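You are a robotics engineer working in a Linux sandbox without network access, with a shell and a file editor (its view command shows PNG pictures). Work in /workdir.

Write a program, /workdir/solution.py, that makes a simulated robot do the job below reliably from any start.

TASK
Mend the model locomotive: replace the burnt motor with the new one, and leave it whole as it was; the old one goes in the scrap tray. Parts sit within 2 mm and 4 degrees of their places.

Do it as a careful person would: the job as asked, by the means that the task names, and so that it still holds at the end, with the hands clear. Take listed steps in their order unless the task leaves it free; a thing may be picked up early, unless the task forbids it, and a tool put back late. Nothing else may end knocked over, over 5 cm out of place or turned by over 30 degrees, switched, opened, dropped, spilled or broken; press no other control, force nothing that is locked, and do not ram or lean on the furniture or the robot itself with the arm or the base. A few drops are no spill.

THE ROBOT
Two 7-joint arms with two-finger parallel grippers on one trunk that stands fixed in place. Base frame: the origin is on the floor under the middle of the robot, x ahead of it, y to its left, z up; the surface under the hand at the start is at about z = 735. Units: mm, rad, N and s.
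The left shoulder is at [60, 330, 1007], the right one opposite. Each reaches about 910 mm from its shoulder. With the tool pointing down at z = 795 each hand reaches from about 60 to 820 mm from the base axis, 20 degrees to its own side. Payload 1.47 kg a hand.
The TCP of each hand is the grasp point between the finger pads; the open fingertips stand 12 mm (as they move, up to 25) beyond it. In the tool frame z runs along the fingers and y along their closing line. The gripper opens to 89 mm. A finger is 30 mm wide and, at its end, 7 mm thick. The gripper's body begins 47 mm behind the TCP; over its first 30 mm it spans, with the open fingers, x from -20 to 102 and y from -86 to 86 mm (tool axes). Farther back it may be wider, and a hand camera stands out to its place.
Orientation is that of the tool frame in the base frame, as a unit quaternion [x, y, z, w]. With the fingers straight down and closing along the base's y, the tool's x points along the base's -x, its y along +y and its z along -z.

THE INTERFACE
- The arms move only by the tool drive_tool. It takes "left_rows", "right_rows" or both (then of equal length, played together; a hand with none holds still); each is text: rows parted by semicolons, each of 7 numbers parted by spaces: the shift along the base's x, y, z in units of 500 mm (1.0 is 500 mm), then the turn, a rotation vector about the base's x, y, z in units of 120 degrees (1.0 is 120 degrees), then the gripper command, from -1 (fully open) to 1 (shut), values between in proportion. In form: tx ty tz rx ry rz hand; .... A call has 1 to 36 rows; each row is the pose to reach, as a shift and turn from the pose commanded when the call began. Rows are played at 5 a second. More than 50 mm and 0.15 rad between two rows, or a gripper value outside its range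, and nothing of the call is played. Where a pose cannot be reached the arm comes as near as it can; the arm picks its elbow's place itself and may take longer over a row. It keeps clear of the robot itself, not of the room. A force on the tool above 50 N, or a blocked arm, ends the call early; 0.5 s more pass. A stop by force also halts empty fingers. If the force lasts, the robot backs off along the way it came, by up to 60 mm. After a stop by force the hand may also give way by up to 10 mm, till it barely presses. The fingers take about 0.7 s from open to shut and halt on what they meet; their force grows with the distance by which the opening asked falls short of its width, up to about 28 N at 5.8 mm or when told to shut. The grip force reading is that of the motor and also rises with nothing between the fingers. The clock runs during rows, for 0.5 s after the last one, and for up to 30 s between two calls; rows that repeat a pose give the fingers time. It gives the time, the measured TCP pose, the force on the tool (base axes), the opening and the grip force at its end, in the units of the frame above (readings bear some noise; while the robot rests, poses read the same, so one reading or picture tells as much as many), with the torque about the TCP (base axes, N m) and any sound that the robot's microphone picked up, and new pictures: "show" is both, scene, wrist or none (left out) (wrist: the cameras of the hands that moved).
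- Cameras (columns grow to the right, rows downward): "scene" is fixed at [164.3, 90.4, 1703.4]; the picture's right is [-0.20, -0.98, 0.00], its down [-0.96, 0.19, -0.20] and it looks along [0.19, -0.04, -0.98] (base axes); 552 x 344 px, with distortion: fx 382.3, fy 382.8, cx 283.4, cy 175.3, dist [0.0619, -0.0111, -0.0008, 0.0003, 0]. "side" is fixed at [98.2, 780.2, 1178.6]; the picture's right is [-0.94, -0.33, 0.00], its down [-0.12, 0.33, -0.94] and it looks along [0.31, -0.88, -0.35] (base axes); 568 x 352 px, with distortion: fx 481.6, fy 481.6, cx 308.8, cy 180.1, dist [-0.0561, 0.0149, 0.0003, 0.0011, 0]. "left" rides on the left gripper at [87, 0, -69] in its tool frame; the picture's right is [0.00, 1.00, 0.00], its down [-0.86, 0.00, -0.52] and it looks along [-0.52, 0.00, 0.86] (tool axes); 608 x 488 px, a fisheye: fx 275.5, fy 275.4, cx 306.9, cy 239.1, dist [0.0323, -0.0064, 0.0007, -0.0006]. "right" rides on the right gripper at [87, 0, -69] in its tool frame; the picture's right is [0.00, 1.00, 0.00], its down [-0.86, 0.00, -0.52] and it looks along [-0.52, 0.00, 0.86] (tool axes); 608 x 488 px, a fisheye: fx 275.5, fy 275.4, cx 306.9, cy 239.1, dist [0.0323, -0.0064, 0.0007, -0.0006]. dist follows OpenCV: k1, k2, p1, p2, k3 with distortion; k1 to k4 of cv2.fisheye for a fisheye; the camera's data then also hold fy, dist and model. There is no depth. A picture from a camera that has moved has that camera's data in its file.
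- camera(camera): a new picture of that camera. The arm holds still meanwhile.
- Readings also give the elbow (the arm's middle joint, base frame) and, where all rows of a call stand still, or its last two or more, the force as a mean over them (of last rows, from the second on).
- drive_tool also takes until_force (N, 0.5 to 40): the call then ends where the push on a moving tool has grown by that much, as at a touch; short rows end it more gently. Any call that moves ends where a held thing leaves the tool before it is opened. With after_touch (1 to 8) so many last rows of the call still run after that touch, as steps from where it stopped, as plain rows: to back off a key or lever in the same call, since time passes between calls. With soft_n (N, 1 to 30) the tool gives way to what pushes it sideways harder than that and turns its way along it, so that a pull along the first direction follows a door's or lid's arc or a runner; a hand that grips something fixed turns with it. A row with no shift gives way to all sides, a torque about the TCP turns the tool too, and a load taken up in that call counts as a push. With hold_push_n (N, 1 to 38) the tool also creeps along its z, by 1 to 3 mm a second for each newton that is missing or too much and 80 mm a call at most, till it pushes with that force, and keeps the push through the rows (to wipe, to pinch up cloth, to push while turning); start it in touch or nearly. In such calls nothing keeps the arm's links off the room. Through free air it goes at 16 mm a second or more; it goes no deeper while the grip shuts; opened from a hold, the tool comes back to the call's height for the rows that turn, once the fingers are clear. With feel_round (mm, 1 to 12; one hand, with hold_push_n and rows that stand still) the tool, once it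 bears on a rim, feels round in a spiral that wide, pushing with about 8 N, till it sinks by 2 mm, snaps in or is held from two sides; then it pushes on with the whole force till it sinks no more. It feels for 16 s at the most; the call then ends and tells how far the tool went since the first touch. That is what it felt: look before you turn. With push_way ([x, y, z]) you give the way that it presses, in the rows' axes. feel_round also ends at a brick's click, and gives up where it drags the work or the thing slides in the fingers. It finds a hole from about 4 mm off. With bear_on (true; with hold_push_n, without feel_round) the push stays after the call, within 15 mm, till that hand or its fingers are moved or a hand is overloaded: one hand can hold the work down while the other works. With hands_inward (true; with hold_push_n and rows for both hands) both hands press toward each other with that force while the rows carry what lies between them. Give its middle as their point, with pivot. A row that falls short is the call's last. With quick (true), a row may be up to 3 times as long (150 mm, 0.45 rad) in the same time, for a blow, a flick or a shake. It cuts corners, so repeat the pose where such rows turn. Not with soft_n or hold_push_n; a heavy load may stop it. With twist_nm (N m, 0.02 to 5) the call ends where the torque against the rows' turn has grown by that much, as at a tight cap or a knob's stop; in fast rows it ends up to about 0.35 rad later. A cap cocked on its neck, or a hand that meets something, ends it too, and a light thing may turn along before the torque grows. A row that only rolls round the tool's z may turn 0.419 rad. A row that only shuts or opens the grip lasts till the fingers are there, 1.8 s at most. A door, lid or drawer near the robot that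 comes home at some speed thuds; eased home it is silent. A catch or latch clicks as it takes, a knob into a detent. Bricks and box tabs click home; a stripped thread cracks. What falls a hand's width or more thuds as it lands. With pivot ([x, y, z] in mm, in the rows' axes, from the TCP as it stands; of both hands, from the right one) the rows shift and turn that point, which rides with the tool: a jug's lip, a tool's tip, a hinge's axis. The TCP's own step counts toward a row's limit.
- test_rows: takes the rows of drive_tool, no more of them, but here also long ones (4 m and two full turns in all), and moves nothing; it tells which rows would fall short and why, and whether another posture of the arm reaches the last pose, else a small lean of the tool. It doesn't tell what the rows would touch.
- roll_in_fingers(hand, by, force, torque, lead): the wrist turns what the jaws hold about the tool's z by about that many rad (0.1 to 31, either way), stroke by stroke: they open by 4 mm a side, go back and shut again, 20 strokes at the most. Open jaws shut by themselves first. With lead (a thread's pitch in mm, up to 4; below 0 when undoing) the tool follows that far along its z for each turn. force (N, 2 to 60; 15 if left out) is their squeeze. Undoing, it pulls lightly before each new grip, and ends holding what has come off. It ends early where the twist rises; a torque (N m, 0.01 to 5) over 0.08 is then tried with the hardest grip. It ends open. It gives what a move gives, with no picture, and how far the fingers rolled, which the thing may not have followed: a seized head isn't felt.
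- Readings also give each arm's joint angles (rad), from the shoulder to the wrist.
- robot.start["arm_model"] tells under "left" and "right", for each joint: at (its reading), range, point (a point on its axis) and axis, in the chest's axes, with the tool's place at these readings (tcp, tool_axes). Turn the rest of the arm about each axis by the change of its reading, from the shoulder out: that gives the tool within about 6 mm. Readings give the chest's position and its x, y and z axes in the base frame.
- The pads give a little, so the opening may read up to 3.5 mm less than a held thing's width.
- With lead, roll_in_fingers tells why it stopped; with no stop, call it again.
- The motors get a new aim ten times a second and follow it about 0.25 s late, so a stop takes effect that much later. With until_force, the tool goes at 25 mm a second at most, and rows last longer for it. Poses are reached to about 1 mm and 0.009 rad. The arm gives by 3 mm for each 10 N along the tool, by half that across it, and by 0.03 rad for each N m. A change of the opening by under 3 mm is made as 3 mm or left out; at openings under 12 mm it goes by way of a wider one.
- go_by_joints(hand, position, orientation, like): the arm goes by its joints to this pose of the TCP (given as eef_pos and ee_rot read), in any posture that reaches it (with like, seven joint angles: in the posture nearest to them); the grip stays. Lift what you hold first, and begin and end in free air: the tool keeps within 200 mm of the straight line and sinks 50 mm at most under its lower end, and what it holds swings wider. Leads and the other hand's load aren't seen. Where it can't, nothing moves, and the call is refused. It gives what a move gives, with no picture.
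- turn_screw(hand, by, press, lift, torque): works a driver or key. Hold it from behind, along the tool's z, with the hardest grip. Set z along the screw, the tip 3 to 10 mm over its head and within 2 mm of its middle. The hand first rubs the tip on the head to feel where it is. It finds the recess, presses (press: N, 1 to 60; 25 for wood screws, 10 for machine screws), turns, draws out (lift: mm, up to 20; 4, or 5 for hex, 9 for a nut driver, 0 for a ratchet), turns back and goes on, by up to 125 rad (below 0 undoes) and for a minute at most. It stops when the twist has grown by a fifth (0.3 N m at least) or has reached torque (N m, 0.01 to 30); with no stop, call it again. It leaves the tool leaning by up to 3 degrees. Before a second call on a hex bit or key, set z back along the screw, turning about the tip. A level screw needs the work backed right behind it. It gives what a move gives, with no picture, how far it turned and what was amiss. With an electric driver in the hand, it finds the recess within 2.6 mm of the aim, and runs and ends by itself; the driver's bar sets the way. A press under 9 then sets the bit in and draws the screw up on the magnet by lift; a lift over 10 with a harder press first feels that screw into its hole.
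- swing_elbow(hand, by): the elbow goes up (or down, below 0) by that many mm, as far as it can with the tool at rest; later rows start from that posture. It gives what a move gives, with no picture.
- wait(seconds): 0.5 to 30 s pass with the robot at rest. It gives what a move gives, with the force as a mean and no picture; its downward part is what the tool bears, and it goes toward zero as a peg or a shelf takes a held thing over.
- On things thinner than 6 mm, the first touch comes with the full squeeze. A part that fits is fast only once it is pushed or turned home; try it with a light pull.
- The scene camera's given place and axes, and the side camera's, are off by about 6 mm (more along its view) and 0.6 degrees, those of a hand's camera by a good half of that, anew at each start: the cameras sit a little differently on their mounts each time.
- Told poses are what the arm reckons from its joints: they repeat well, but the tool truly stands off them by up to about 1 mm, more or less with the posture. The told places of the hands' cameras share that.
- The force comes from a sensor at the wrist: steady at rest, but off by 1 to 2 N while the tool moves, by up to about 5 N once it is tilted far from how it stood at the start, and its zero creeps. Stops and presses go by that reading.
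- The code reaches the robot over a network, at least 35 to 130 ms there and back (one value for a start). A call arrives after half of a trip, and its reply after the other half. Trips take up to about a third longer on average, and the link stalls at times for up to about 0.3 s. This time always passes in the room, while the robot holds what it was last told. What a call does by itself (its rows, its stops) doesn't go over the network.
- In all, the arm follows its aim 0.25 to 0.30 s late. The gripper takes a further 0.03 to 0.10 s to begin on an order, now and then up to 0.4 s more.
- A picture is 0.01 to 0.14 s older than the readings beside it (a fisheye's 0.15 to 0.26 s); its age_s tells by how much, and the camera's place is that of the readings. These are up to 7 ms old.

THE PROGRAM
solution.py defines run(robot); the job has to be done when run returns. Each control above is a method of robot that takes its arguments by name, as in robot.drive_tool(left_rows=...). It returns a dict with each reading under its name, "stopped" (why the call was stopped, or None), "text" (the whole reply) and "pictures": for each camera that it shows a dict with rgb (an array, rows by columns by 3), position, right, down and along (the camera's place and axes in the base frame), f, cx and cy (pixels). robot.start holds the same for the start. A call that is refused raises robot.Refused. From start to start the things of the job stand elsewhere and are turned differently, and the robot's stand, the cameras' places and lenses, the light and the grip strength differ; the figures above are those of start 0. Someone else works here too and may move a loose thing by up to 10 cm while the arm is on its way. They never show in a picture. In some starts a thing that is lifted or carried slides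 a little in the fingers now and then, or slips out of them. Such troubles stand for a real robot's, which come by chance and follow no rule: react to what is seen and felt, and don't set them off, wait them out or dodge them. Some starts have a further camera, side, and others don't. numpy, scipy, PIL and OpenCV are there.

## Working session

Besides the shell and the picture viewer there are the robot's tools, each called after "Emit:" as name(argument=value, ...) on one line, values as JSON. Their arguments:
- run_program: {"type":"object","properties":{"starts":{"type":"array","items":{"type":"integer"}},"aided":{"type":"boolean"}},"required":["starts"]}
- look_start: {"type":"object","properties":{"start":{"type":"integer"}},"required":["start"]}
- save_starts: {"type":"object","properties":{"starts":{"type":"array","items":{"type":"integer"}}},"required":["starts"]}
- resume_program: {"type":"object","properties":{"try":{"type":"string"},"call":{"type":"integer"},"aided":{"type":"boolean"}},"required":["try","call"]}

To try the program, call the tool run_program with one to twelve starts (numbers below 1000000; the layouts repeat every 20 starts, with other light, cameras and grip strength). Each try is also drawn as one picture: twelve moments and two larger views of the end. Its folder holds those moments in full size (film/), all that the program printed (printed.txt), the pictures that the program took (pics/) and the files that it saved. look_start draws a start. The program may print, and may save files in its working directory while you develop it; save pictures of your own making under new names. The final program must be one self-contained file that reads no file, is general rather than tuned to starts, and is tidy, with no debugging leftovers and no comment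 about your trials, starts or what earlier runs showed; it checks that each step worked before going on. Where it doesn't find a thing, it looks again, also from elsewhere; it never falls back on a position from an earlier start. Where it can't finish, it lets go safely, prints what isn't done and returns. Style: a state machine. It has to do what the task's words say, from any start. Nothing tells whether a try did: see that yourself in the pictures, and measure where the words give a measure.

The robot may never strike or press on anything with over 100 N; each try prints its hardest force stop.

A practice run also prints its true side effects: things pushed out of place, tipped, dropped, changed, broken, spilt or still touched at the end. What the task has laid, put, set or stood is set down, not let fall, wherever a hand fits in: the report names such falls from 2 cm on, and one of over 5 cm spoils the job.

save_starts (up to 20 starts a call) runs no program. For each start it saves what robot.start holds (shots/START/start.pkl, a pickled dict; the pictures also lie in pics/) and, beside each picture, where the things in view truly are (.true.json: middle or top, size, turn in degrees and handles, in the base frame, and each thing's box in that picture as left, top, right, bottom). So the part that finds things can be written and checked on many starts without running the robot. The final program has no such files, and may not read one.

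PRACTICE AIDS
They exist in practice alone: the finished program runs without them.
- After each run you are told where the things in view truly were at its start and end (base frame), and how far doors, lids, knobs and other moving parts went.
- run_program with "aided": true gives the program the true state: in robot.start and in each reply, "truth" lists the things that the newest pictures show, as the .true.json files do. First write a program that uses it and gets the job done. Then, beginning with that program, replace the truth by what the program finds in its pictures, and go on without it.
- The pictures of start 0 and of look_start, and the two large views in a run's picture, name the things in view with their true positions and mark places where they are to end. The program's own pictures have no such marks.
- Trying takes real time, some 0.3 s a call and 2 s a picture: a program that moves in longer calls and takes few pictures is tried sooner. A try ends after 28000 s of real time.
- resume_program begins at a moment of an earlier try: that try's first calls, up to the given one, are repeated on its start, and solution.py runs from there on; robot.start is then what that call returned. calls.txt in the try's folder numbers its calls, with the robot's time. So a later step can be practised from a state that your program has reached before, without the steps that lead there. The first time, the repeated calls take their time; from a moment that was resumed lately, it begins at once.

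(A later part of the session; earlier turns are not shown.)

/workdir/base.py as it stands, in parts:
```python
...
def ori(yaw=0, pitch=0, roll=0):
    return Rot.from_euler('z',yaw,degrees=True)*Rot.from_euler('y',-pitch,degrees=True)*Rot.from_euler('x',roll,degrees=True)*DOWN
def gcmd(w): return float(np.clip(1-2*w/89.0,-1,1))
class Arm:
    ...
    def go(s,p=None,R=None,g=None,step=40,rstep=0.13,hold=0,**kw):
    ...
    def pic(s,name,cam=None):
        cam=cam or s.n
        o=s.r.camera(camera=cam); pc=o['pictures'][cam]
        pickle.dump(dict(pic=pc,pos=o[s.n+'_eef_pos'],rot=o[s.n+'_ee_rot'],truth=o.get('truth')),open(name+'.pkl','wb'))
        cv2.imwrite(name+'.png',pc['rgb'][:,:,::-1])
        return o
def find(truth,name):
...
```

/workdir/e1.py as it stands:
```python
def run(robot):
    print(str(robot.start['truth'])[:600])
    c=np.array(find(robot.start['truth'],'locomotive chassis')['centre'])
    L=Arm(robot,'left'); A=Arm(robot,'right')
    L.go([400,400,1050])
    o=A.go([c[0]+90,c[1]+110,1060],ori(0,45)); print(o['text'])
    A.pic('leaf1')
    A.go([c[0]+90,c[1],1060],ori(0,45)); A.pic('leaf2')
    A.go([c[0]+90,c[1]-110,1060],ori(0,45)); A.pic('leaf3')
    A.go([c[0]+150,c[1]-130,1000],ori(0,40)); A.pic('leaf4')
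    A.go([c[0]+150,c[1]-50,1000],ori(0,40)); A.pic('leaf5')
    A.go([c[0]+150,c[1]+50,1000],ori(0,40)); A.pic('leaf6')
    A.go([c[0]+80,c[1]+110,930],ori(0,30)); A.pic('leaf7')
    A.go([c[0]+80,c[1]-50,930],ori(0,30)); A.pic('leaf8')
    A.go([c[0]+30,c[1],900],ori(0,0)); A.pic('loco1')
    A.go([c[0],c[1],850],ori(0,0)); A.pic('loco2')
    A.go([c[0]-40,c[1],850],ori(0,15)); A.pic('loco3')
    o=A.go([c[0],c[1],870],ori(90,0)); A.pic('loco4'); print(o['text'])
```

Emit:
run_program(starts=[0], aided=true)

```text
start 0: the program crashed; ended at 4 s after 3 calls; force stops 0; side effects: none; picture: runs/002_start0/film.png
truly, at the start (base frame, mm): new motor middle [389.0, -29.0, 754.0], turned -175.0 degrees; locomotive shell middle [450.0, 15.0, 790.0], turned -90.0 degrees; scrap tray top [335.0, 180.0, 748.0], turned -90.0 degrees; scrap tray middle [335.0, 180.0, 756.0], turned -90.0 degrees; locomotive chassis middle [450.0, 15.0, 770.0], turned -90.0 degrees; blue lead middle [540.0, 421.0, 737.0]; locomotive leaflet middle [667.0, 15.0, 877.0], turned -90.0 degrees; cream project board middle [510.0, 15.0, 749.0], turned -90.0 degrees; yellow lead middle [625.0, 421.0, 737.0]; blue plug middle [520.0, 574.0, 741.0], turned 180.0 degrees; blue plug middle [560.0, 574.0, 741.0], turned -180.0 degrees; yellow plug middle [605.0, 574.0, 741.0], turned -180.0 degrees; yellow plug middle [645.0, 574.0, 741.0], turned 180.0 degrees
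truly, at the end (base frame, mm): new motor middle [389.0, -29.0, 754.0], turned -175.0 degrees; locomotive shell middle [450.0, 15.0, 790.0], turned -90.0 degrees; scrap tray top [335.0, 180.0, 748.0], turned -90.0 degrees; locomotive leaflet middle [667.0, 15.0, 877.0], turned -90.0 degrees; locomotive chassis middle [450.0, 15.0, 770.0], turned -90.0 degrees; cream project board middle [510.0, 15.0, 749.0], turned -90.0 degrees; blue lead middle [540.0, 421.0, 737.0]; scrap tray middle [335.0, 180.0, 756.0], turned -90.0 degrees; blue plug middle [520.0, 574.0, 741.0], turned 180.0 degrees; yellow lead middle [625.0, 421.0, 737.0]; blue plug middle [560.0, 574.0, 741.0], turned -180.0 degrees; yellow plug middle [605.0, 574.0, 741.0], turned -180.0 degrees; yellow plug middle [645.0, 574.0, 741.0], turned 180.0 degrees
[{'name': 'new motor', 'centre': [389.0, -29.0, 754.0], 'size': [54.0, 16.0, 20.0], 'yaw': -175.0, 'tilt': 0, 'foot_top_z': [744.0, 764.0]}, {'name': 'locomotive shell', 'centre': [450.0, 15.0, 790.0], 'size': [165.0, 37.0, 43.0], 'yaw': -90.0, 'tilt': 0, 'foot_top_z': [769.0, 812.0]}, {'name': 'scrap tray', 'top': [335.0, 180.0, 748.0], 'size': [124.0, 84.0], 'yaw': -90.0}, {'name': 'scrap tray', 'centre': [335.0, 180.0, 756.0], 'size': [130.0, 90.0, 25.0], 'yaw': -90.0, 'tilt': 0, 'foot_top_z': [744.0, 769.0]}, {'name': 'locomotive chassis', 'centre': [450.0, 15.0, 770.0], 'size': [210.0, 37
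left -> [ 400.  400. 1050.] at [400.6, 399.8, 1050.9] [0.0, 1.0, 0.0, 0.0] F [0.2, 0.1, 0.2] T [-0.02, 0.03, 0.01] w 88.8 0.0 stop None []
right -> [ 540.  125. 1060.] at [540.1, 124.5, 1059.9] [0.002, 0.924, 0.001, 0.383] F [0.1, 0.6, -0.6] T [-0.06, -0.06, -0.07] w 88.8 0.1 stop None []
clock: 4.3
left_eef_pos: [400.5, 399.5, 1050.9]
left_ee_rot: [0.0, 1.0, 0.0, 0.0]
left_wrist_force: [0.1, 0.2, 0.2]
left_ft_torque: [-0.03, 0.03, -0.01]
left_gripper_width: 88.8
left_finger_force: 0.0
left_joint angles: [0.525, -0.552, -0.562, 2.22, -0.286, 1.407, -3.061]
left_elbow: [-25.8, 411.9, 1280.1]
right_eef_pos: [540.1, 124.5, 1059.9]
right_ee_rot: [0.002, 0.924, 0.001, 0.383]
right_wrist_force: [0.1, 0.6, -0.6]
right_ft_torque: [-0.06, -0.06, -0.07]
right_gripper_width: 88.8
right_finger_force: 0.1
right_joint angles: [0.979, 0.288, -0.08, 1.649, -0.808, 0.841, -1.785]
right_elbow: [137.9, -222.1, 1272.9]
right joints allow a turn about the tool's z of: [5.76, -1.222]
chest position: [-0.1, 0.0, 1007.1]
chest axes: [[1.0, 0.0001, 0.0], [-0.0001, 1.0, 0.0001], [0.0, -0.0001, 1.0]]
Traceback (most recent call last):
  File "solution.py", line 45, in run
    A.pic('leaf1')
    ~~~~~^^^^^^^^^
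  File "solution.py", line 27, in pic
    pickle.dump(dict(pic=pc,pos=o[s.n+'_eef_pos'],rot=o[s.n+'_ee_rot'],truth=o.get('truth')),open(name+'.pkl','wb'))
                                ~^^^^^^^^^^^^^^^^
KeyError: 'right_eef_pos'
```

```bash
cd /workdir; sed -i "s/pos=o\[s.n+'_eef_pos'\],rot=o\[s.n+'_ee_rot'\]/pos=s.last[s.n+'_eef_pos'],rot=s.last[s.n+'_ee_rot']/" base.py; cat base.py e1.py > solution.py
```

```text
(no output)
```

Emit:
run_program(starts=[0], aided=true)

```text
start 0: the program ran to its end; ended at 25 s after 25 calls; force stops 0; side effects: none; picture: runs/003_start0/film.png
truly, at the start (base frame, mm): new motor middle [389.0, -29.0, 754.0], turned -175.0 degrees; locomotive shell middle [450.0, 15.0, 790.0], turned -90.0 degrees; scrap tray top [335.0, 180.0, 748.0], turned -90.0 degrees; scrap tray middle [335.0, 180.0, 756.0], turned -90.0 degrees; locomotive chassis middle [450.0, 15.0, 770.0], turned -90.0 degrees; blue lead middle [540.0, 421.0, 737.0]; locomotive leaflet middle [667.0, 15.0, 877.0], turned -90.0 degrees; cream project board middle [510.0, 15.0, 749.0], turned -90.0 degrees; yellow lead middle [625.0, 421.0, 737.0]; blue plug middle [520.0, 574.0, 741.0], turned 180.0 degrees; blue plug middle [560.0, 574.0, 741.0], turned -180.0 degrees; yellow plug middle [605.0, 574.0, 741.0], turned -180.0 degrees; yellow plug middle [645.0, 574.0, 741.0], turned 180.0 degrees
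truly, at the end (base frame, mm): new motor middle [389.0, -29.0, 754.0], turned -175.0 degrees; locomotive shell middle [450.0, 15.0, 790.0], turned -90.0 degrees; scrap tray top [335.0, 180.0, 748.0], turned -90.0 degrees; locomotive chassis middle [450.0, 15.0, 770.0], turned -90.0 degrees; cream project board middle [510.0, 15.0, 749.0], turned -90.0 degrees; locomotive leaflet middle [667.0, 15.0, 877.0], turned -90.0 degrees; scrap tray middle [335.0, 180.0, 756.0], turned -90.0 degrees; blue lead middle [540.0, 421.0, 737.0]; blue plug middle [520.0, 574.0, 741.0], turned 180.0 degrees; yellow lead middle [625.0, 421.0, 737.0]; blue plug middle [560.0, 574.0, 741.0], turned -180.0 degrees; yellow plug middle [605.0, 574.0, 741.0], turned -180.0 degrees; yellow plug middle [645.0, 574.0, 741.0], turned 180.0 degrees
4.5, 1060.0] [0.0, 0.923, 0.002, 0.384] F [0.0, 0.5, -0.2] T [-0.05, -0.02, -0.05] w 88.8 0.0 stop None []
right -> [ 540.  -95. 1060.] at [540.1, -95.1, 1059.7] [0.0, 0.923, 0.001, 0.384] F [0.0, 0.4, -0.1] T [-0.04, -0.02, -0.05] w 88.8 0.2 stop None []
right -> [ 600. -115. 1000.] at [600.3, -115.5, 1000.7] [0.001, 0.939, 0.0, 0.343] F [0.0, 0.3, -0.4] T [-0.04, -0.02, -0.03] w 88.8 0.2 stop None []
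right -> [ 600.  -35. 1000.] at [600.0, -36.2, 1000.5] [0.001, 0.939, 0.0, 0.343] F [-0.3, 0.2, -0.1] T [-0.02, -0.04, -0.02] w 88.8 0.1 stop None []
right -> [ 600.   65. 1000.] at [599.7, 65.0, 1000.1] [0.0, 0.939, 0.0, 0.343] F [-0.5, 0.3, -0.3] T [-0.03, -0.08, -0.03] w 88.8 0.0 stop None []
right -> [530. 125. 930.] at [529.5, 124.4, 929.4] [0.001, 0.965, 0.001, 0.261] F [-0.3, 0.1, -0.1] T [-0.01, -0.05, -0.01] w 88.8 0.0 stop None []
right -> [530. -35. 930.] at [529.6, -34.4, 930.5] [0.001, 0.965, 0.001, 0.261] F [-0.3, 0.4, 0.0] T [-0.05, -0.03, -0.03] w 88.8 0.0 stop None []
right -> [480.  15. 900.] at [480.9, 15.6, 900.2] [0.003, 1.0, -0.002, 0.001] F [0.0, 0.0, 0.0] T [0.0, -0.01, -0.01] w 88.8 0.1 stop None []
right -> [450.  15. 850.] at [450.8, 14.9, 850.0] [0.002, 1.0, -0.002, 0.001] F [-0.3, 0.2, 0.2] T [-0.03, -0.04, 0.0] w 88.8 0.0 stop None []
right -> [410.  15. 850.] at [410.9, 15.5, 850.2] [0.0, 0.991, -0.001, 0.13] F [0.1, 0.3, -0.1] T [-0.04, 0.0, -0.02] w 88.8 0.0 stop None []
right -> [450.  15. 870.] at [446.9, 14.8, 868.4] [-0.663, 0.748, 0.001, 0.012] F [0.0, -0.1, 0.2] T [0.02, -0.01, -0.01] w 88.8 0.0 stop None []
clock: 25.0
left_eef_pos: [400.5, 399.5, 1050.8]
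left_ee_rot: [0.0, 1.0, 0.0, 0.0]
left_wrist_force: [0.0, 0.1, 0.1]
left_ft_torque: [-0.02, 0.0, 0.0]
left_gripper_width: 88.8
left_finger_force: 0.1
left_joint angles: [0.525, -0.552, -0.562, 2.22, -0.286, 1.407, -3.061]
left_elbow: [-25.8, 411.9, 1280.1]
right_eef_pos: [446.9, 14.8, 868.4]
right_ee_rot: [-0.663, 0.748, 0.001, 0.012]
right_wrist_force: [0.0, -0.1, 0.2]
right_ft_torque: [0.02, -0.01, -0.01]
right_gripper_width: 88.8
right_finger_force: 0.0
right_joint angles: [-0.375, 1.59, 1.852, 1.902, -1.51, 1.826, -3.061]
right_elbow: [351.1, -390.9, 1016.2]
right hand out of reach, approached as far as the arm can: row 13 (row 13: joint 7 at its end (1 is at the shoulder); short by 3.0 mm and 0.122 rad)
right joints allow a turn about the tool's z of: [6.109, 0.0]
chest position: [-0.1, 0.1, 1007.1]
chest axes: [[1.0, 0.0, 0.0], [0.0, 1.0, 0.0], [0.0, 0.0, 1.0]]
```

```bash
cd /workdir; ls . runs/003_start0 runs/003_start0/*/; cat runs/003_start0/calls.txt | cut -c1-200 | head; cat > mont.py <<'E'
import sys,cv2,numpy as np
# mont.py out cols scale [crop=x0,y0,x1,y1] [rot] files
out=sys.argv[1]; cols=int(sys.argv[2]); sc=float(sys.argv[3]); a=sys.argv[4:]; crop=None; rot=False
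if a[0].startswith('crop='): crop=list(map(int,a[0][5:].split(','))); a=a[1:]
if a[0]=='rot': rot=True; a=a[1:]
ims=[]
for f in a:
    im=cv2.imread(f)
    if crop: im=im[crop[1]:crop[3],crop[0]:crop[2]]
    if rot: im=im[::-1,::-1]
    im=cv2.resize(im,None,fx=sc,fy=sc,interpolation=cv2.INTER_CUBIC)
    cv2.putText(im,f.split('/')[-1][:-4],(3,14),0,0.5,(0,255,255),1); ims.append(im)
H=max(i.shape[0] for i in ims); W=max(i.shape[1] for i in ims)
ims=[np.pad(i,((0,H-i.shape[0]),(0,W-i.shape[1]),(0,0))) for i in ims]
while len(ims)%cols: ims.append(ims[0]*0)
cv2.imwrite(out,np.vstack([np.hstack(ims[i:i+cols]) for i in range(0,len(ims),cols)]))
E
R=runs/003_start0; python3 mont.py m.png 2 1.5 rot $R/leaf{4,5,6,7}.png;  python3 mont.py m2.png 2 1.5 rot $R/loco{1,2,3,4}.png
```

```text
.:
base.py
e1.py
ov.py
ov0.png
ov1.png
pics
runs
shots
solution.py
start0

runs/003_start0:
calls.txt
film
film.png
leaf1.pkl
leaf1.png
leaf2.pkl
leaf2.png
leaf3.pkl
leaf3.png
leaf4.pkl
leaf4.png
leaf5.pkl
leaf5.png
leaf6.pkl
leaf6.png
leaf7.pkl
leaf7.png
leaf8.pkl
leaf8.png
loco1.pkl
loco1.png
loco2.pkl
loco2.png
loco3.pkl
loco3.png
loco4.pkl
loco4.png
pics
printed.txt
solution.py

runs/003_start0/film/:
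00_0s.png
01_0s.png
02_6s.png
03_6s.png
04_12s.png
05_12s.png
06_17s.png
07_17s.png
08_25s.png
09_25s.png
10_25s.png
11_25s.png

runs/003_start0/pics/:
000_left.json
000_left.png
000_right.json
000_right.png
000_scene.json
000_scene.png
000_side.json
000_side.png
003_right.json
003_right.png
006_right.json
006_right.png
008_right.json
008_right.png
010_right.json
010_right.png
012_right.json
012_right.png
015_right.json
015_right.png
017_right.json
017_right.png
019_right.json
019_right.png
022_right.json
022_right.png
024_right.json
024_right.png
026_right.json
026_right.png
029_right.json
029_right.png
1 2.3 s drive_tool
2 4.3 s drive_tool
3 4.3 s camera
4 5.7 s drive_tool
5 5.8 s camera
6 7.2 s drive_tool
7 7.2 s camera
8 8.5 s drive_tool
9 8.5 s camera
10 10.4 s drive_tool
```

View /workdir/m.png

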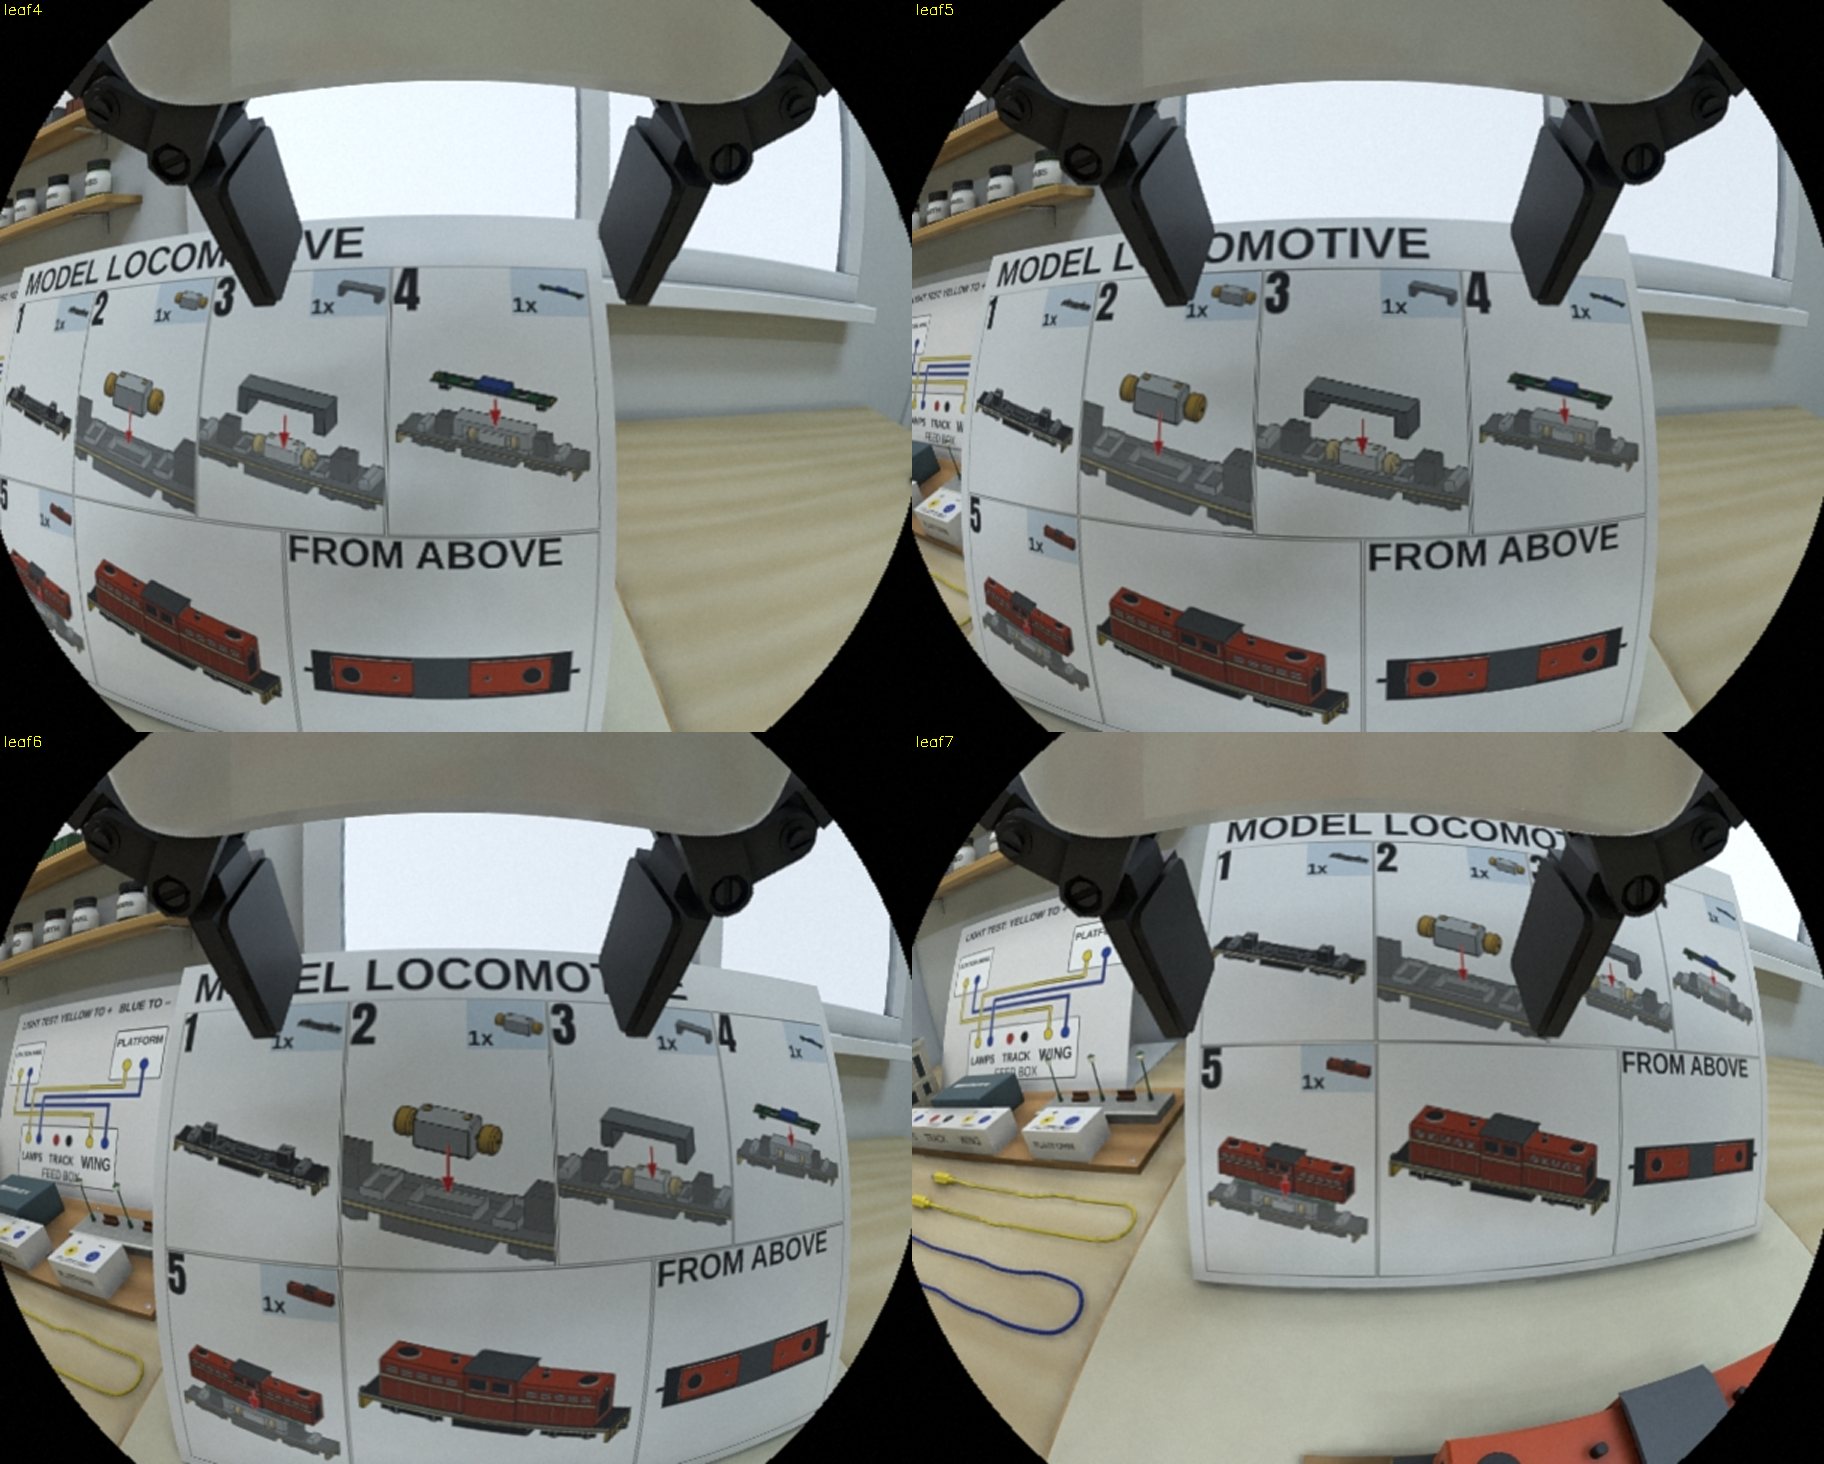

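View /workdir/m2.png

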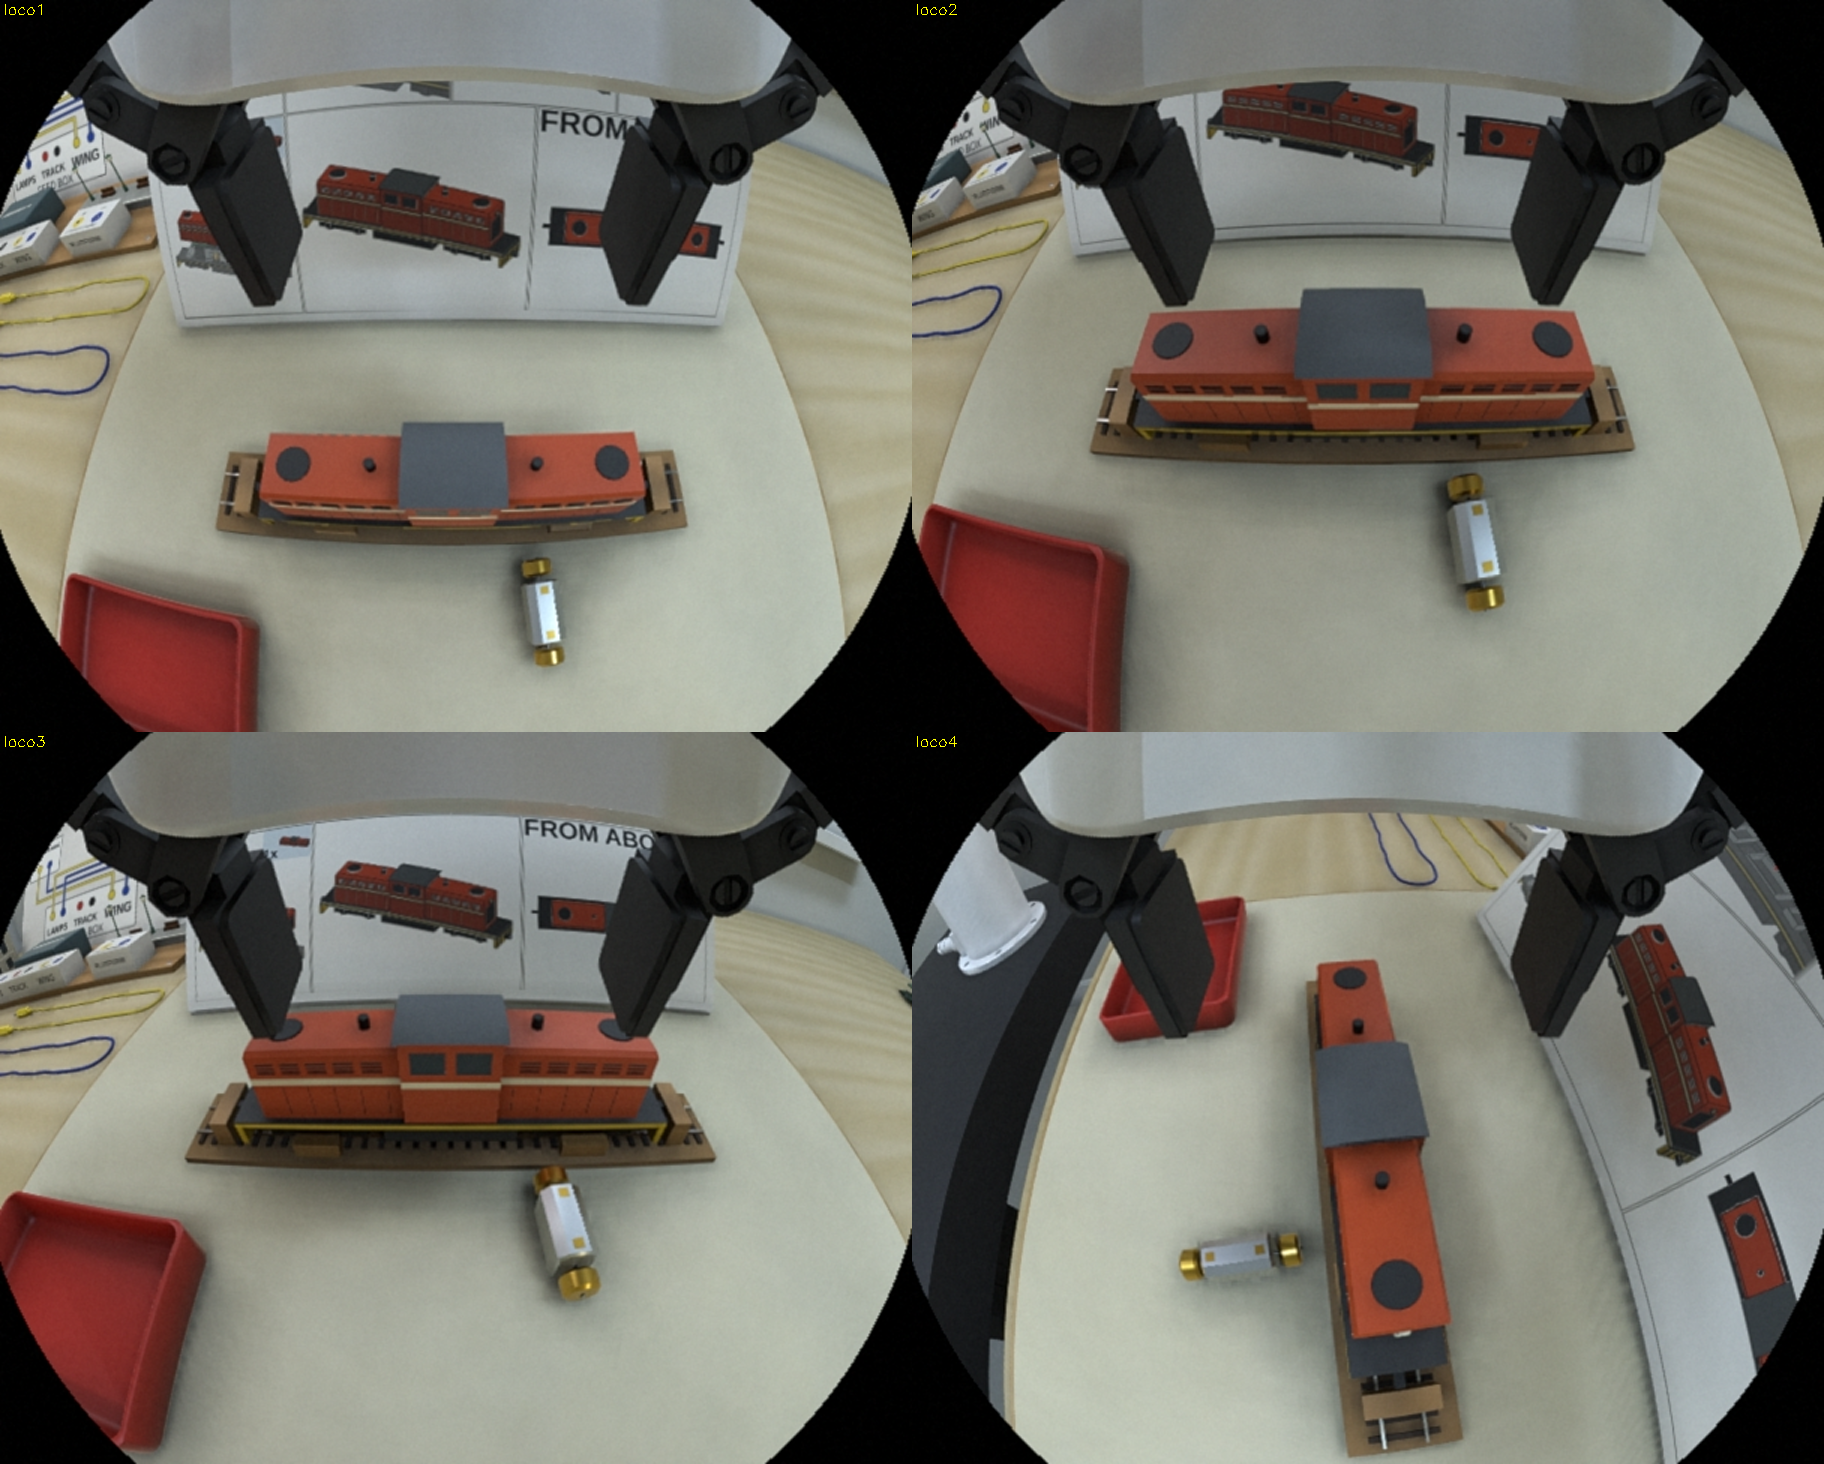

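```bash
cd /workdir; cat > e2.py <<'E'
def run(robot):
    c=np.array(find(robot.start['truth'],'locomotive chassis')['centre'])
    L=Arm(robot,'left'); A=Arm(robot,'right')
    L.go([350,480,1050])
    Y=ori(-90)
    o=A.go([c[0]-60,c[1]-180,900],Y); print(o['text'])
    for w in (89,60,45,35,25,16,8,0):
        A.go([c[0]-60,c[1]-180,778],Y,g=gcmd(w),hold=3)
        A.pic('fing%d'%w)
        A.go([c[0]-60,c[1]-180,750],Y,until_force=3,step=2)
        A.go([c[0]-60,c[1]-180,778],Y)
    A.go([c[0]-60,c[1]-180,870],Y,g=gcmd(60))
    A.go([c[0],c[1],870],Y); A.pic('sh0')
    A.go([c[0],c[1],808],Y,until_force=8); A.pic('sh1')
    A.go(g=1,hold=3); A.pic('sh2')
    for k in range(4):
        A.go(A.p+[0,0,3],hold=2)
    A.pic('sh3')
    o=A.go([c[0],c[1],880],Y,step=10); A.pic('sh4'); A.pic('sh4s','side'); print(o['truth'])
    A.go([c[0]-10,c[1]-230,880],Y,step=20)
    A.go([c[0]-10,c[1]-230,775],Y,until_force=4)
    A.go(g=gcmd(60),hold=3)
    A.go(A.p+[0,0,90]); A.pic('sh5')
    A.go([c[0],c[1]-40,850],Y); A.pic('in1')
    A.go([c[0],c[1]-90,850],Y,g=-1); A.pic('in2')
    o=A.go([c[0],c[1],830],ori(0)); A.pic('in3')
    o=A.go([c[0]+50,c[1],830],ori(0)); A.pic('in4')
    o=A.go([c[0]-20,c[1],825],ori(0,30)); A.pic('in5'); print(o['truth'])
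E
cat base.py e2.py > solution.py
```

```text
(no output)
```

Emit:
run_program(starts=[0], aided=true)

```text
start 0: the program ran to its end; ended at 77 s after 64 calls; force stops 0; side effects: loco chassis was pushed out of place; picture: runs/004_start0/film.png
truly, at the start (base frame, mm): new motor middle [389.0, -29.0, 754.0], turned -175.0 degrees; locomotive shell middle [450.0, 15.0, 790.0], turned -90.0 degrees; scrap tray top [335.0, 180.0, 748.0], turned -90.0 degrees; scrap tray middle [335.0, 180.0, 756.0], turned -90.0 degrees; locomotive chassis middle [450.0, 15.0, 770.0], turned -90.0 degrees; blue lead middle [540.0, 421.0, 737.0]; locomotive leaflet middle [667.0, 15.0, 877.0], turned -90.0 degrees; cream project board middle [510.0, 15.0, 749.0], turned -90.0 degrees; yellow lead middle [625.0, 421.0, 737.0]; blue plug middle [520.0, 574.0, 741.0], turned 180.0 degrees; blue plug middle [560.0, 574.0, 741.0], turned -180.0 degrees; yellow plug middle [605.0, 574.0, 741.0], turned -180.0 degrees; yellow plug middle [645.0, 574.0, 741.0], turned 180.0 degrees
truly, at the end (base frame, mm): new motor middle [389.0, -29.0, 754.0], turned -175.0 degrees; locomotive shell middle [441.0, -217.0, 781.0], turned -90.0 degrees; scrap tray top [335.0, 180.0, 748.0], turned -90.0 degrees; cream project board middle [510.0, 15.0, 749.0], turned -90.0 degrees; scrap tray middle [335.0, 180.0, 756.0], turned -90.0 degrees; locomotive leaflet middle [667.0, 15.0, 877.0], turned -90.0 degrees; locomotive chassis middle [441.0, -216.0, 760.0], turned -90.0 degrees; blue plug middle [520.0, 574.0, 741.0], turned 180.0 degrees; blue lead middle [540.0, 421.0, 737.0]; blue plug middle [560.0, 574.0, 741.0], turned -180.0 degrees; yellow plug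 middle [605.0, 574.0, 741.0], turned -180.0 degrees; yellow lead middle [625.0, 421.0, 737.0]; yellow plug middle [645.0, 574.0, 741.0], turned 180.0 degrees
0, 0.0] w 60.0 0.0 stop None []
right -> [450. -75. 850.] at [449.8, -74.9, 850.2] [0.708, 0.706, -0.001, 0.0] F [-0.4, 0.3, 0.0] T [-0.05, -0.06, 0.0] w 88.8 0.1 stop None []
right -> [450.  15. 830.] at [450.5, 15.3, 829.9] [0.003, 1.0, 0.001, 0.001] F [-0.3, 0.8, -0.5] T [-0.1, -0.06, 0.0] w 88.8 0.1 stop None []
right -> [500.  15. 830.] at [499.7, 14.9, 829.8] [0.004, 1.0, 0.002, 0.0] F [-0.2, 0.4, 0.0] T [-0.06, -0.03, -0.01] w 88.8 0.0 stop None []
right -> [430.  15. 825.] at [429.3, 15.6, 825.1] [0.002, 0.965, 0.002, 0.26] F [-0.1, 0.6, -0.1] T [-0.05, -0.02, -0.04] w 88.8 0.1 stop None []
[{'name': 'new motor', 'centre': [389.0, -29.0, 754.0], 'size': [54.0, 16.0, 20.0], 'yaw': -175.0, 'tilt': 0, 'foot_top_z': [744.0, 764.0]}, {'name': 'locomotive shell', 'centre': [441.0, -217.0, 781.0], 'size': [165.0, 37.0, 43.0], 'yaw': -90.0, 'tilt': 3, 'foot_top_z': [756.0, 806.0]}, {'name': 'scrap tray', 'top': [335.0, 180.0, 748.0], 'size': [124.0, 84.0], 'yaw': -90.0}, {'name': 'cream project board', 'centre': [510.0, 15.0, 749.0], 'size': [530.0, 520.0, 29.0], 'yaw': -90.0, 'tilt': 0, 'foot_top_z': [735.0, 764.0]}, {'name': 'scrap tray', 'centre': [335.0, 180.0, 756.0], 'size': [130.0, 90.0, 25.0], 'yaw': -90.0, 'tilt': 0, 'foot_top_z': [744.0, 769.0]}, {'name': 'locomotive leaflet', 'centre': [667.0, 15.0, 877.0], 'size': [420.0, 193.0, 265.0], 'yaw': -90.0, 'tilt': 0, 'foot_top_z': [744.0, 1009.0]}, {'name': 'locomotive chassis', 'centre': [441.0, -216.0, 760.0], 'size': [210.0, 37.0, 36.0], 'yaw': -90.0, 'tilt': 3, 'foot_top_z': [738.0, 783.0]}, {'name': 'blue plug', 'centre': [520.0, 574.0, 741.0], 'size': [13.0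, 11.0, 49.0], 'yaw': 180.0, 'tilt': 90, 'foot_top_z': [735.0, 746.0]}, {'name': 'blue lead', 'centre': [540.0, 421.0, 737.0], 'corners': [[520.0, 551.0, 741.0], [526.0, 308.0, 737.0], [557.0, 311.0, 737.0], [560.0, 551.0, 741.0]], 'top_z': 741.0}, {'name': 'blue plug', 'centre': [560.0, 574.0, 741.0], 'size': [13.0, 11.0, 49.0], 'yaw': -180.0, 'tilt': 90, 'foot_top_z': [735.0, 746.0]}, {'name': 'yellow plug', 'centre': [605.0, 574.0, 741.0], 'size': [13.0, 11.0, 49.0], 'yaw': -180.0, 'tilt': 90, 'foot_top_z': [735.0, 746.0]}, {'name': 'yellow lead', 'centre': [625.0, 421.0, 737.0], 'corners': [[605.0, 551.0, 741.0], [611.0, 303.0, 737.0], [642.0, 306.0, 737.0], [645.0, 551.0, 741.0]], 'top_z': 741.0}, {'name': 'yellow plug', 'centre': [645.0, 574.0, 741.0], 'size': [13.0, 11.0, 49.0], 'yaw': 180.0, 'tilt': 90, 'foot_top_z': [735.0, 746.0]}]
```

```bash
cd /workdir; R=runs/004_start0; grep -v "^\[{" $R/printed.txt | cut -c1-200; python3 mont.py m.png 3 1 rot $R/sh{0,1,2,4,5}.png $R/in5.png; 
```

```text
left -> [ 350.  480. 1050.] at [350.6, 479.0, 1050.2] [0.0, 1.0, 0.0, 0.0] F [0.1, 0.4, -0.1] T [-0.07, 0.02, 0.01] w 88.8 0.0 stop None []
right -> [ 390. -165.  900.] at [389.7, -165.0, 899.6] [0.708, 0.706, -0.001, 0.0] F [-0.1, 0.1, 0.3] T [-0.01, -0.02, 0.0] w 88.8 0.0 stop None []
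clock: 6.1
left_eef_pos: [350.5, 479.1, 1050.2]
left_ee_rot: [0.0, 1.0, 0.0, 0.0]
left_wrist_force: [-0.1, 0.1, 0.2]
left_ft_torque: [-0.02, -0.02, 0.0]
left_gripper_width: 88.8
left_finger_force: 0.0
left_joint angles: [0.672, -0.848, -0.77, 2.248, -0.548, 1.576, -3.044]
left_elbow: [-69.8, 479.9, 1229.1]
right_eef_pos: [389.7, -165.0, 899.6]
right_ee_rot: [0.708, 0.706, -0.001, 0.0]
right_wrist_force: [-0.1, 0.1, 0.3]
right_ft_torque: [-0.01, -0.02, 0.0]
right_gripper_width: 88.8
right_finger_force: 0.0
right_joint angles: [0.597, -0.25, -0.129, 2.505, -0.042, 0.887, -1.072]
right_elbow: [45.9, -348.0, 1304.1]
right joints allow a turn about the tool's z of: [4.887, -2.094]
chest position: [-0.1, 0.1, 1007.1]
chest axes: [[1.0, 0.0, 0.0], [0.0, 1.0, 0.0], [0.0, 0.0, 1.0]]
right -> [ 390. -165.  778.] at [390.1, -165.1, 778.0] [0.707, 0.707, -0.001, 0.001] F [-0.1, 0.2, 0.0] T [-0.03, -0.02, 0.0] w 88.8 0.1 stop None []
right -> [ 390. -165.  750.] at [390.0, -165.4, 756.1] [0.707, 0.707, -0.001, 0.001] F [0.1, 0.1, 0.5] T [0.0, 0.02, 0.01] w 88.8 0.1 stop stopped in row 13 (right hand): the force on the tool changed
right -> [ 390. -165.  778.] at [389.8, -164.3, 778.0] [0.707, 0.707, 0.0, 0.0] F [0.0, 0.1, 0.2] T [-0.01, 0.0, 0.0] w 88.8 0.0 stop None []
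right -> [ 390. -165.  778.] at [389.9, -164.2, 778.0] [0.707, 0.707, 0.0, 0.0] F [-0.1, 0.1, -0.1] T [-0.01, -0.02, 0.0] w 60.0 0.0 stop None []
right -> [ 390. -165.  750.] at [390.1, -164.4, 765.1] [0.707, 0.707, 0.0, 0.0] F [0.0, 0.1, 0.2] T [-0.03, -0.01, 0.01] w 60.0 0.0 stop stopped in row 9 (right hand): the force on the tool changed by
right -> [ 390. -165.  778.] at [389.7, -165.4, 777.8] [0.707, 0.707, 0.001, 0.001] F [0.3, 0.3, 0.4] T [-0.03, 0.04, 0.0] w 60.0 0.0 stop None []
right -> [ 390. -165.  778.] at [389.8, -165.4, 777.9] [0.707, 0.707, 0.001, 0.001] F [-0.2, 0.1, 0.2] T [-0.01, -0.03, -0.01] w 44.7 0.2 stop None []
right -> [ 390. -165.  750.] at [390.3, -165.6, 767.4] [0.707, 0.707, 0.0, 0.0] F [0.0, 0.1, 0.4] T [-0.02, -0.01, 0.0] w 44.7 0.1 stop stopped in row 7 (right hand): the force on the tool changed by 
right -> [ 390. -165.  778.] at [389.9, -164.6, 778.2] [0.706, 0.708, 0.001, 0.001] F [-0.2, -0.2, 0.0] T [0.03, -0.03, -0.01] w 44.7 0.0 stop None []
right -> [ 390. -165.  778.] at [390.0, -164.7, 778.1] [0.707, 0.707, 0.001, 0.001] F [-0.2, 0.2, 0.0] T [-0.02, -0.03, -0.01] w 34.8 0.0 stop None []
right -> [ 390. -165.  750.] at [389.4, -164.5, 768.6] [0.707, 0.707, 0.001, 0.001] F [-0.1, 0.0, 0.7] T [-0.03, -0.05, 0.0] w 34.8 0.0 stop stopped in row 7 (right hand): the force on the tool change
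right -> [ 390. -165.  778.] at [390.4, -165.3, 778.1] [0.706, 0.708, 0.0, -0.002] F [-0.1, -0.1, 0.0] T [0.0, -0.02, 0.0] w 34.8 0.1 stop None []
right -> [ 390. -165.  778.] at [390.6, -165.3, 778.1] [0.706, 0.708, 0.0, -0.002] F [-0.1, 0.3, 0.1] T [-0.04, -0.02, -0.01] w 24.9 0.1 stop None []
right -> [ 390. -165.  750.] at [390.5, -165.3, 769.3] [0.706, 0.708, 0.0, -0.002] F [-0.1, 0.2, 0.5] T [-0.03, 0.01, -0.01] w 24.9 0.0 stop stopped in row 6 (right hand): the force on the tool change
right -> [ 390. -165.  778.] at [389.7, -165.1, 777.8] [0.706, 0.708, 0.0, -0.002] F [0.0, 0.2, 0.0] T [-0.02, -0.01, 0.0] w 24.9 0.0 stop None []
right -> [ 390. -165.  778.] at [389.2, -164.8, 777.8] [0.708, 0.706, 0.001, -0.001] F [-0.1, 0.2, 0.3] T [-0.03, -0.02, 0.0] w 15.9 0.2 stop None []
right -> [ 390. -165.  750.] at [389.8, -164.6, 769.2] [0.708, 0.706, 0.0, -0.001] F [-0.1, 0.5, 0.4] T [-0.04, -0.03, 0.0] w 15.9 0.0 stop stopped in row 7 (right hand): the force on the tool changed
right -> [ 390. -165.  778.] at [390.3, -166.0, 777.9] [0.708, 0.706, 0.001, -0.001] F [0.0, 0.2, 0.0] T [-0.03, 0.0, 0.0] w 15.9 0.1 stop None []
right -> [ 390. -165.  778.] at [390.3, -165.9, 777.8] [0.708, 0.706, 0.001, -0.001] F [0.1, 0.2, -0.1] T [-0.03, 0.01, 0.0] w 8.1 0.0 stop None []
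right -> [ 390. -165.  750.] at [390.8, -165.0, 769.0] [0.708, 0.706, 0.001, 0.0] F [0.0, 0.3, 0.4] T [-0.01, 0.0, 0.0] w 8.1 0.1 stop stopped in row 7 (right hand): the force on the tool changed by a
right -> [ 390. -165.  778.] at [388.7, -164.9, 777.9] [0.705, 0.71, -0.002, 0.001] F [-0.1, -0.1, -0.1] T [0.02, -0.01, -0.01] w 8.1 0.0 stop None []
right -> [ 390. -165.  778.] at [388.8, -164.8, 778.0] [0.705, 0.71, -0.002, 0.001] F [-0.1, 0.2, 0.0] T [-0.02, -0.02, -0.01] w 0.0 22.3 stop None []
right -> [ 390. -165.  750.] at [389.1, -164.9, 768.4] [0.705, 0.71, -0.002, 0.001] F [-0.1, 0.1, 0.0] T [-0.02, -0.01, 0.0] w 0.0 22.2 stop stopped in row 7 (right hand): the force on the tool change
right -> [ 390. -165.  778.] at [389.5, -165.4, 777.6] [0.708, 0.706, 0.001, -0.001] F [-0.1, 0.0, 0.0] T [0.0, -0.01, -0.01] w 0.0 22.9 stop None []
right -> [ 390. -165.  870.] at [390.1, -165.8, 870.1] [0.708, 0.707, 0.003, -0.001] F [-0.2, 0.1, -0.1] T [-0.02, -0.03, -0.01] w 60.0 0.0 stop None []
right -> [450.  15. 870.] at [450.3, 15.0, 869.7] [0.707, 0.707, 0.002, -0.001] F [0.2, 0.2, 0.4] T [-0.03, 0.02, 0.0] w 60.0 0.1 stop None []
right -> [450.  15. 808.] at [450.1, 14.8, 807.6] [0.707, 0.707, 0.002, 0.0] F [-0.1, 0.2, 0.2] T [-0.03, -0.03, 0.0] w 60.0 0.1 stop None []
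right -> [450.  15. 808.] at [450.0, 14.7, 807.4] [0.707, 0.707, 0.001, -0.001] F [0.0, 0.2, 0.2] T [-0.03, -0.01, 0.0] w 36.0 28.3 stop None []
right -> [450.  15. 811.] at [450.0, 14.5, 809.4] [0.707, 0.707, 0.001, -0.001] F [-0.2, 0.2, -4.5] T [-0.04, -0.04, 0.0] w 36.0 27.6 stop None []
right -> [450.  15. 814.] at [450.0, 14.0, 813.5] [0.707, 0.707, 0.002, -0.001] F [-0.1, 0.2, -4.4] T [-0.05, -0.02, -0.01] w 36.0 28.0 stop None []
right -> [450.  15. 817.] at [449.8, 14.3, 816.9] [0.707, 0.707, 0.002, -0.001] F [-0.1, 0.1, -4.6] T [-0.01, -0.02, -0.01] w 36.0 28.1 stop None []
right -> [450.  15. 820.] at [450.0, 14.0, 820.0] [0.707, 0.707, 0.002, -0.001] F [0.0, 0.2, -4.6] T [-0.02, 0.0, 0.0] w 36.0 27.4 stop None []
right -> [450.  15. 880.] at [450.0, 14.6, 880.1] [0.707, 0.707, 0.002, -0.001] F [0.0, 0.4, -4.7] T [-0.06, 0.0, -0.01] w 36.0 27.8 stop None []
right -> [ 440. -215.  880.] at [440.1, -215.7, 879.8] [0.707, 0.707, 0.002, -0.001] F [-0.3, 0.2, -4.6] T [-0.04, -0.04, -0.01] w 36.0 28.1 stop None []
right -> [ 440. -215.  775.] at [440.3, -215.5, 800.5] [0.707, 0.707, 0.002, -0.002] F [-0.3, 0.3, -4.1] T [0.03, -0.03, 0.0] w 36.0 27.6 stop stopped in row 3 (right hand): the force on the tool chan
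right -> [ 440.3 -215.5  800.5] at [440.3, -215.6, 800.5] [0.707, 0.707, 0.002, -0.002] F [-0.1, 0.2, 0.0] T [-0.04, -0.02, 0.0] w 60.0 0.0 stop None []
right -> [ 440.3 -215.5  890.5] at [439.8, -215.7, 890.7] [0.707, 0.707, 0.003, -0.001] F [-0.1, 0.1, -0.2] T [-0.01, -0.01, 0.0] w 60.0 0.0 stop None []
right -> [450. -25. 850.] at [450.0, -24.4, 850.1] [0.709, 0.705, -0.002, 0.002] F [0.1, 0.0, 0.0] T [0.0, 0.0, 0.0] w 60.0 0.0 stop None []
right -> [450. -75. 850.] at [449.8, -74.9, 850.2] [0.708, 0.706, -0.001, 0.0] F [-0.4, 0.3, 0.0] T [-0.05, -0.06, 0.0] w 88.8 0.1 stop None []
right -> [450.  15. 830.] at [450.5, 15.3, 829.9] [0.003, 1.0, 0.001, 0.001] F [-0.3, 0.8, -0.5] T [-0.1, -0.06, 0.0] w 88.8 0.1 stop None []
right -> [500.  15. 830.] at [499.7, 14.9, 829.8] [0.004, 1.0, 0.002, 0.0] F [-0.2, 0.4, 0.0] T [-0.06, -0.03, -0.01] w 88.8 0.0 stop None []
right -> [430.  15. 825.] at [429.3, 15.6, 825.1] [0.002, 0.965, 0.002, 0.26] F [-0.1, 0.6, -0.1] T [-0.05, -0.02, -0.04] w 88.8 0.1 stop None []
```

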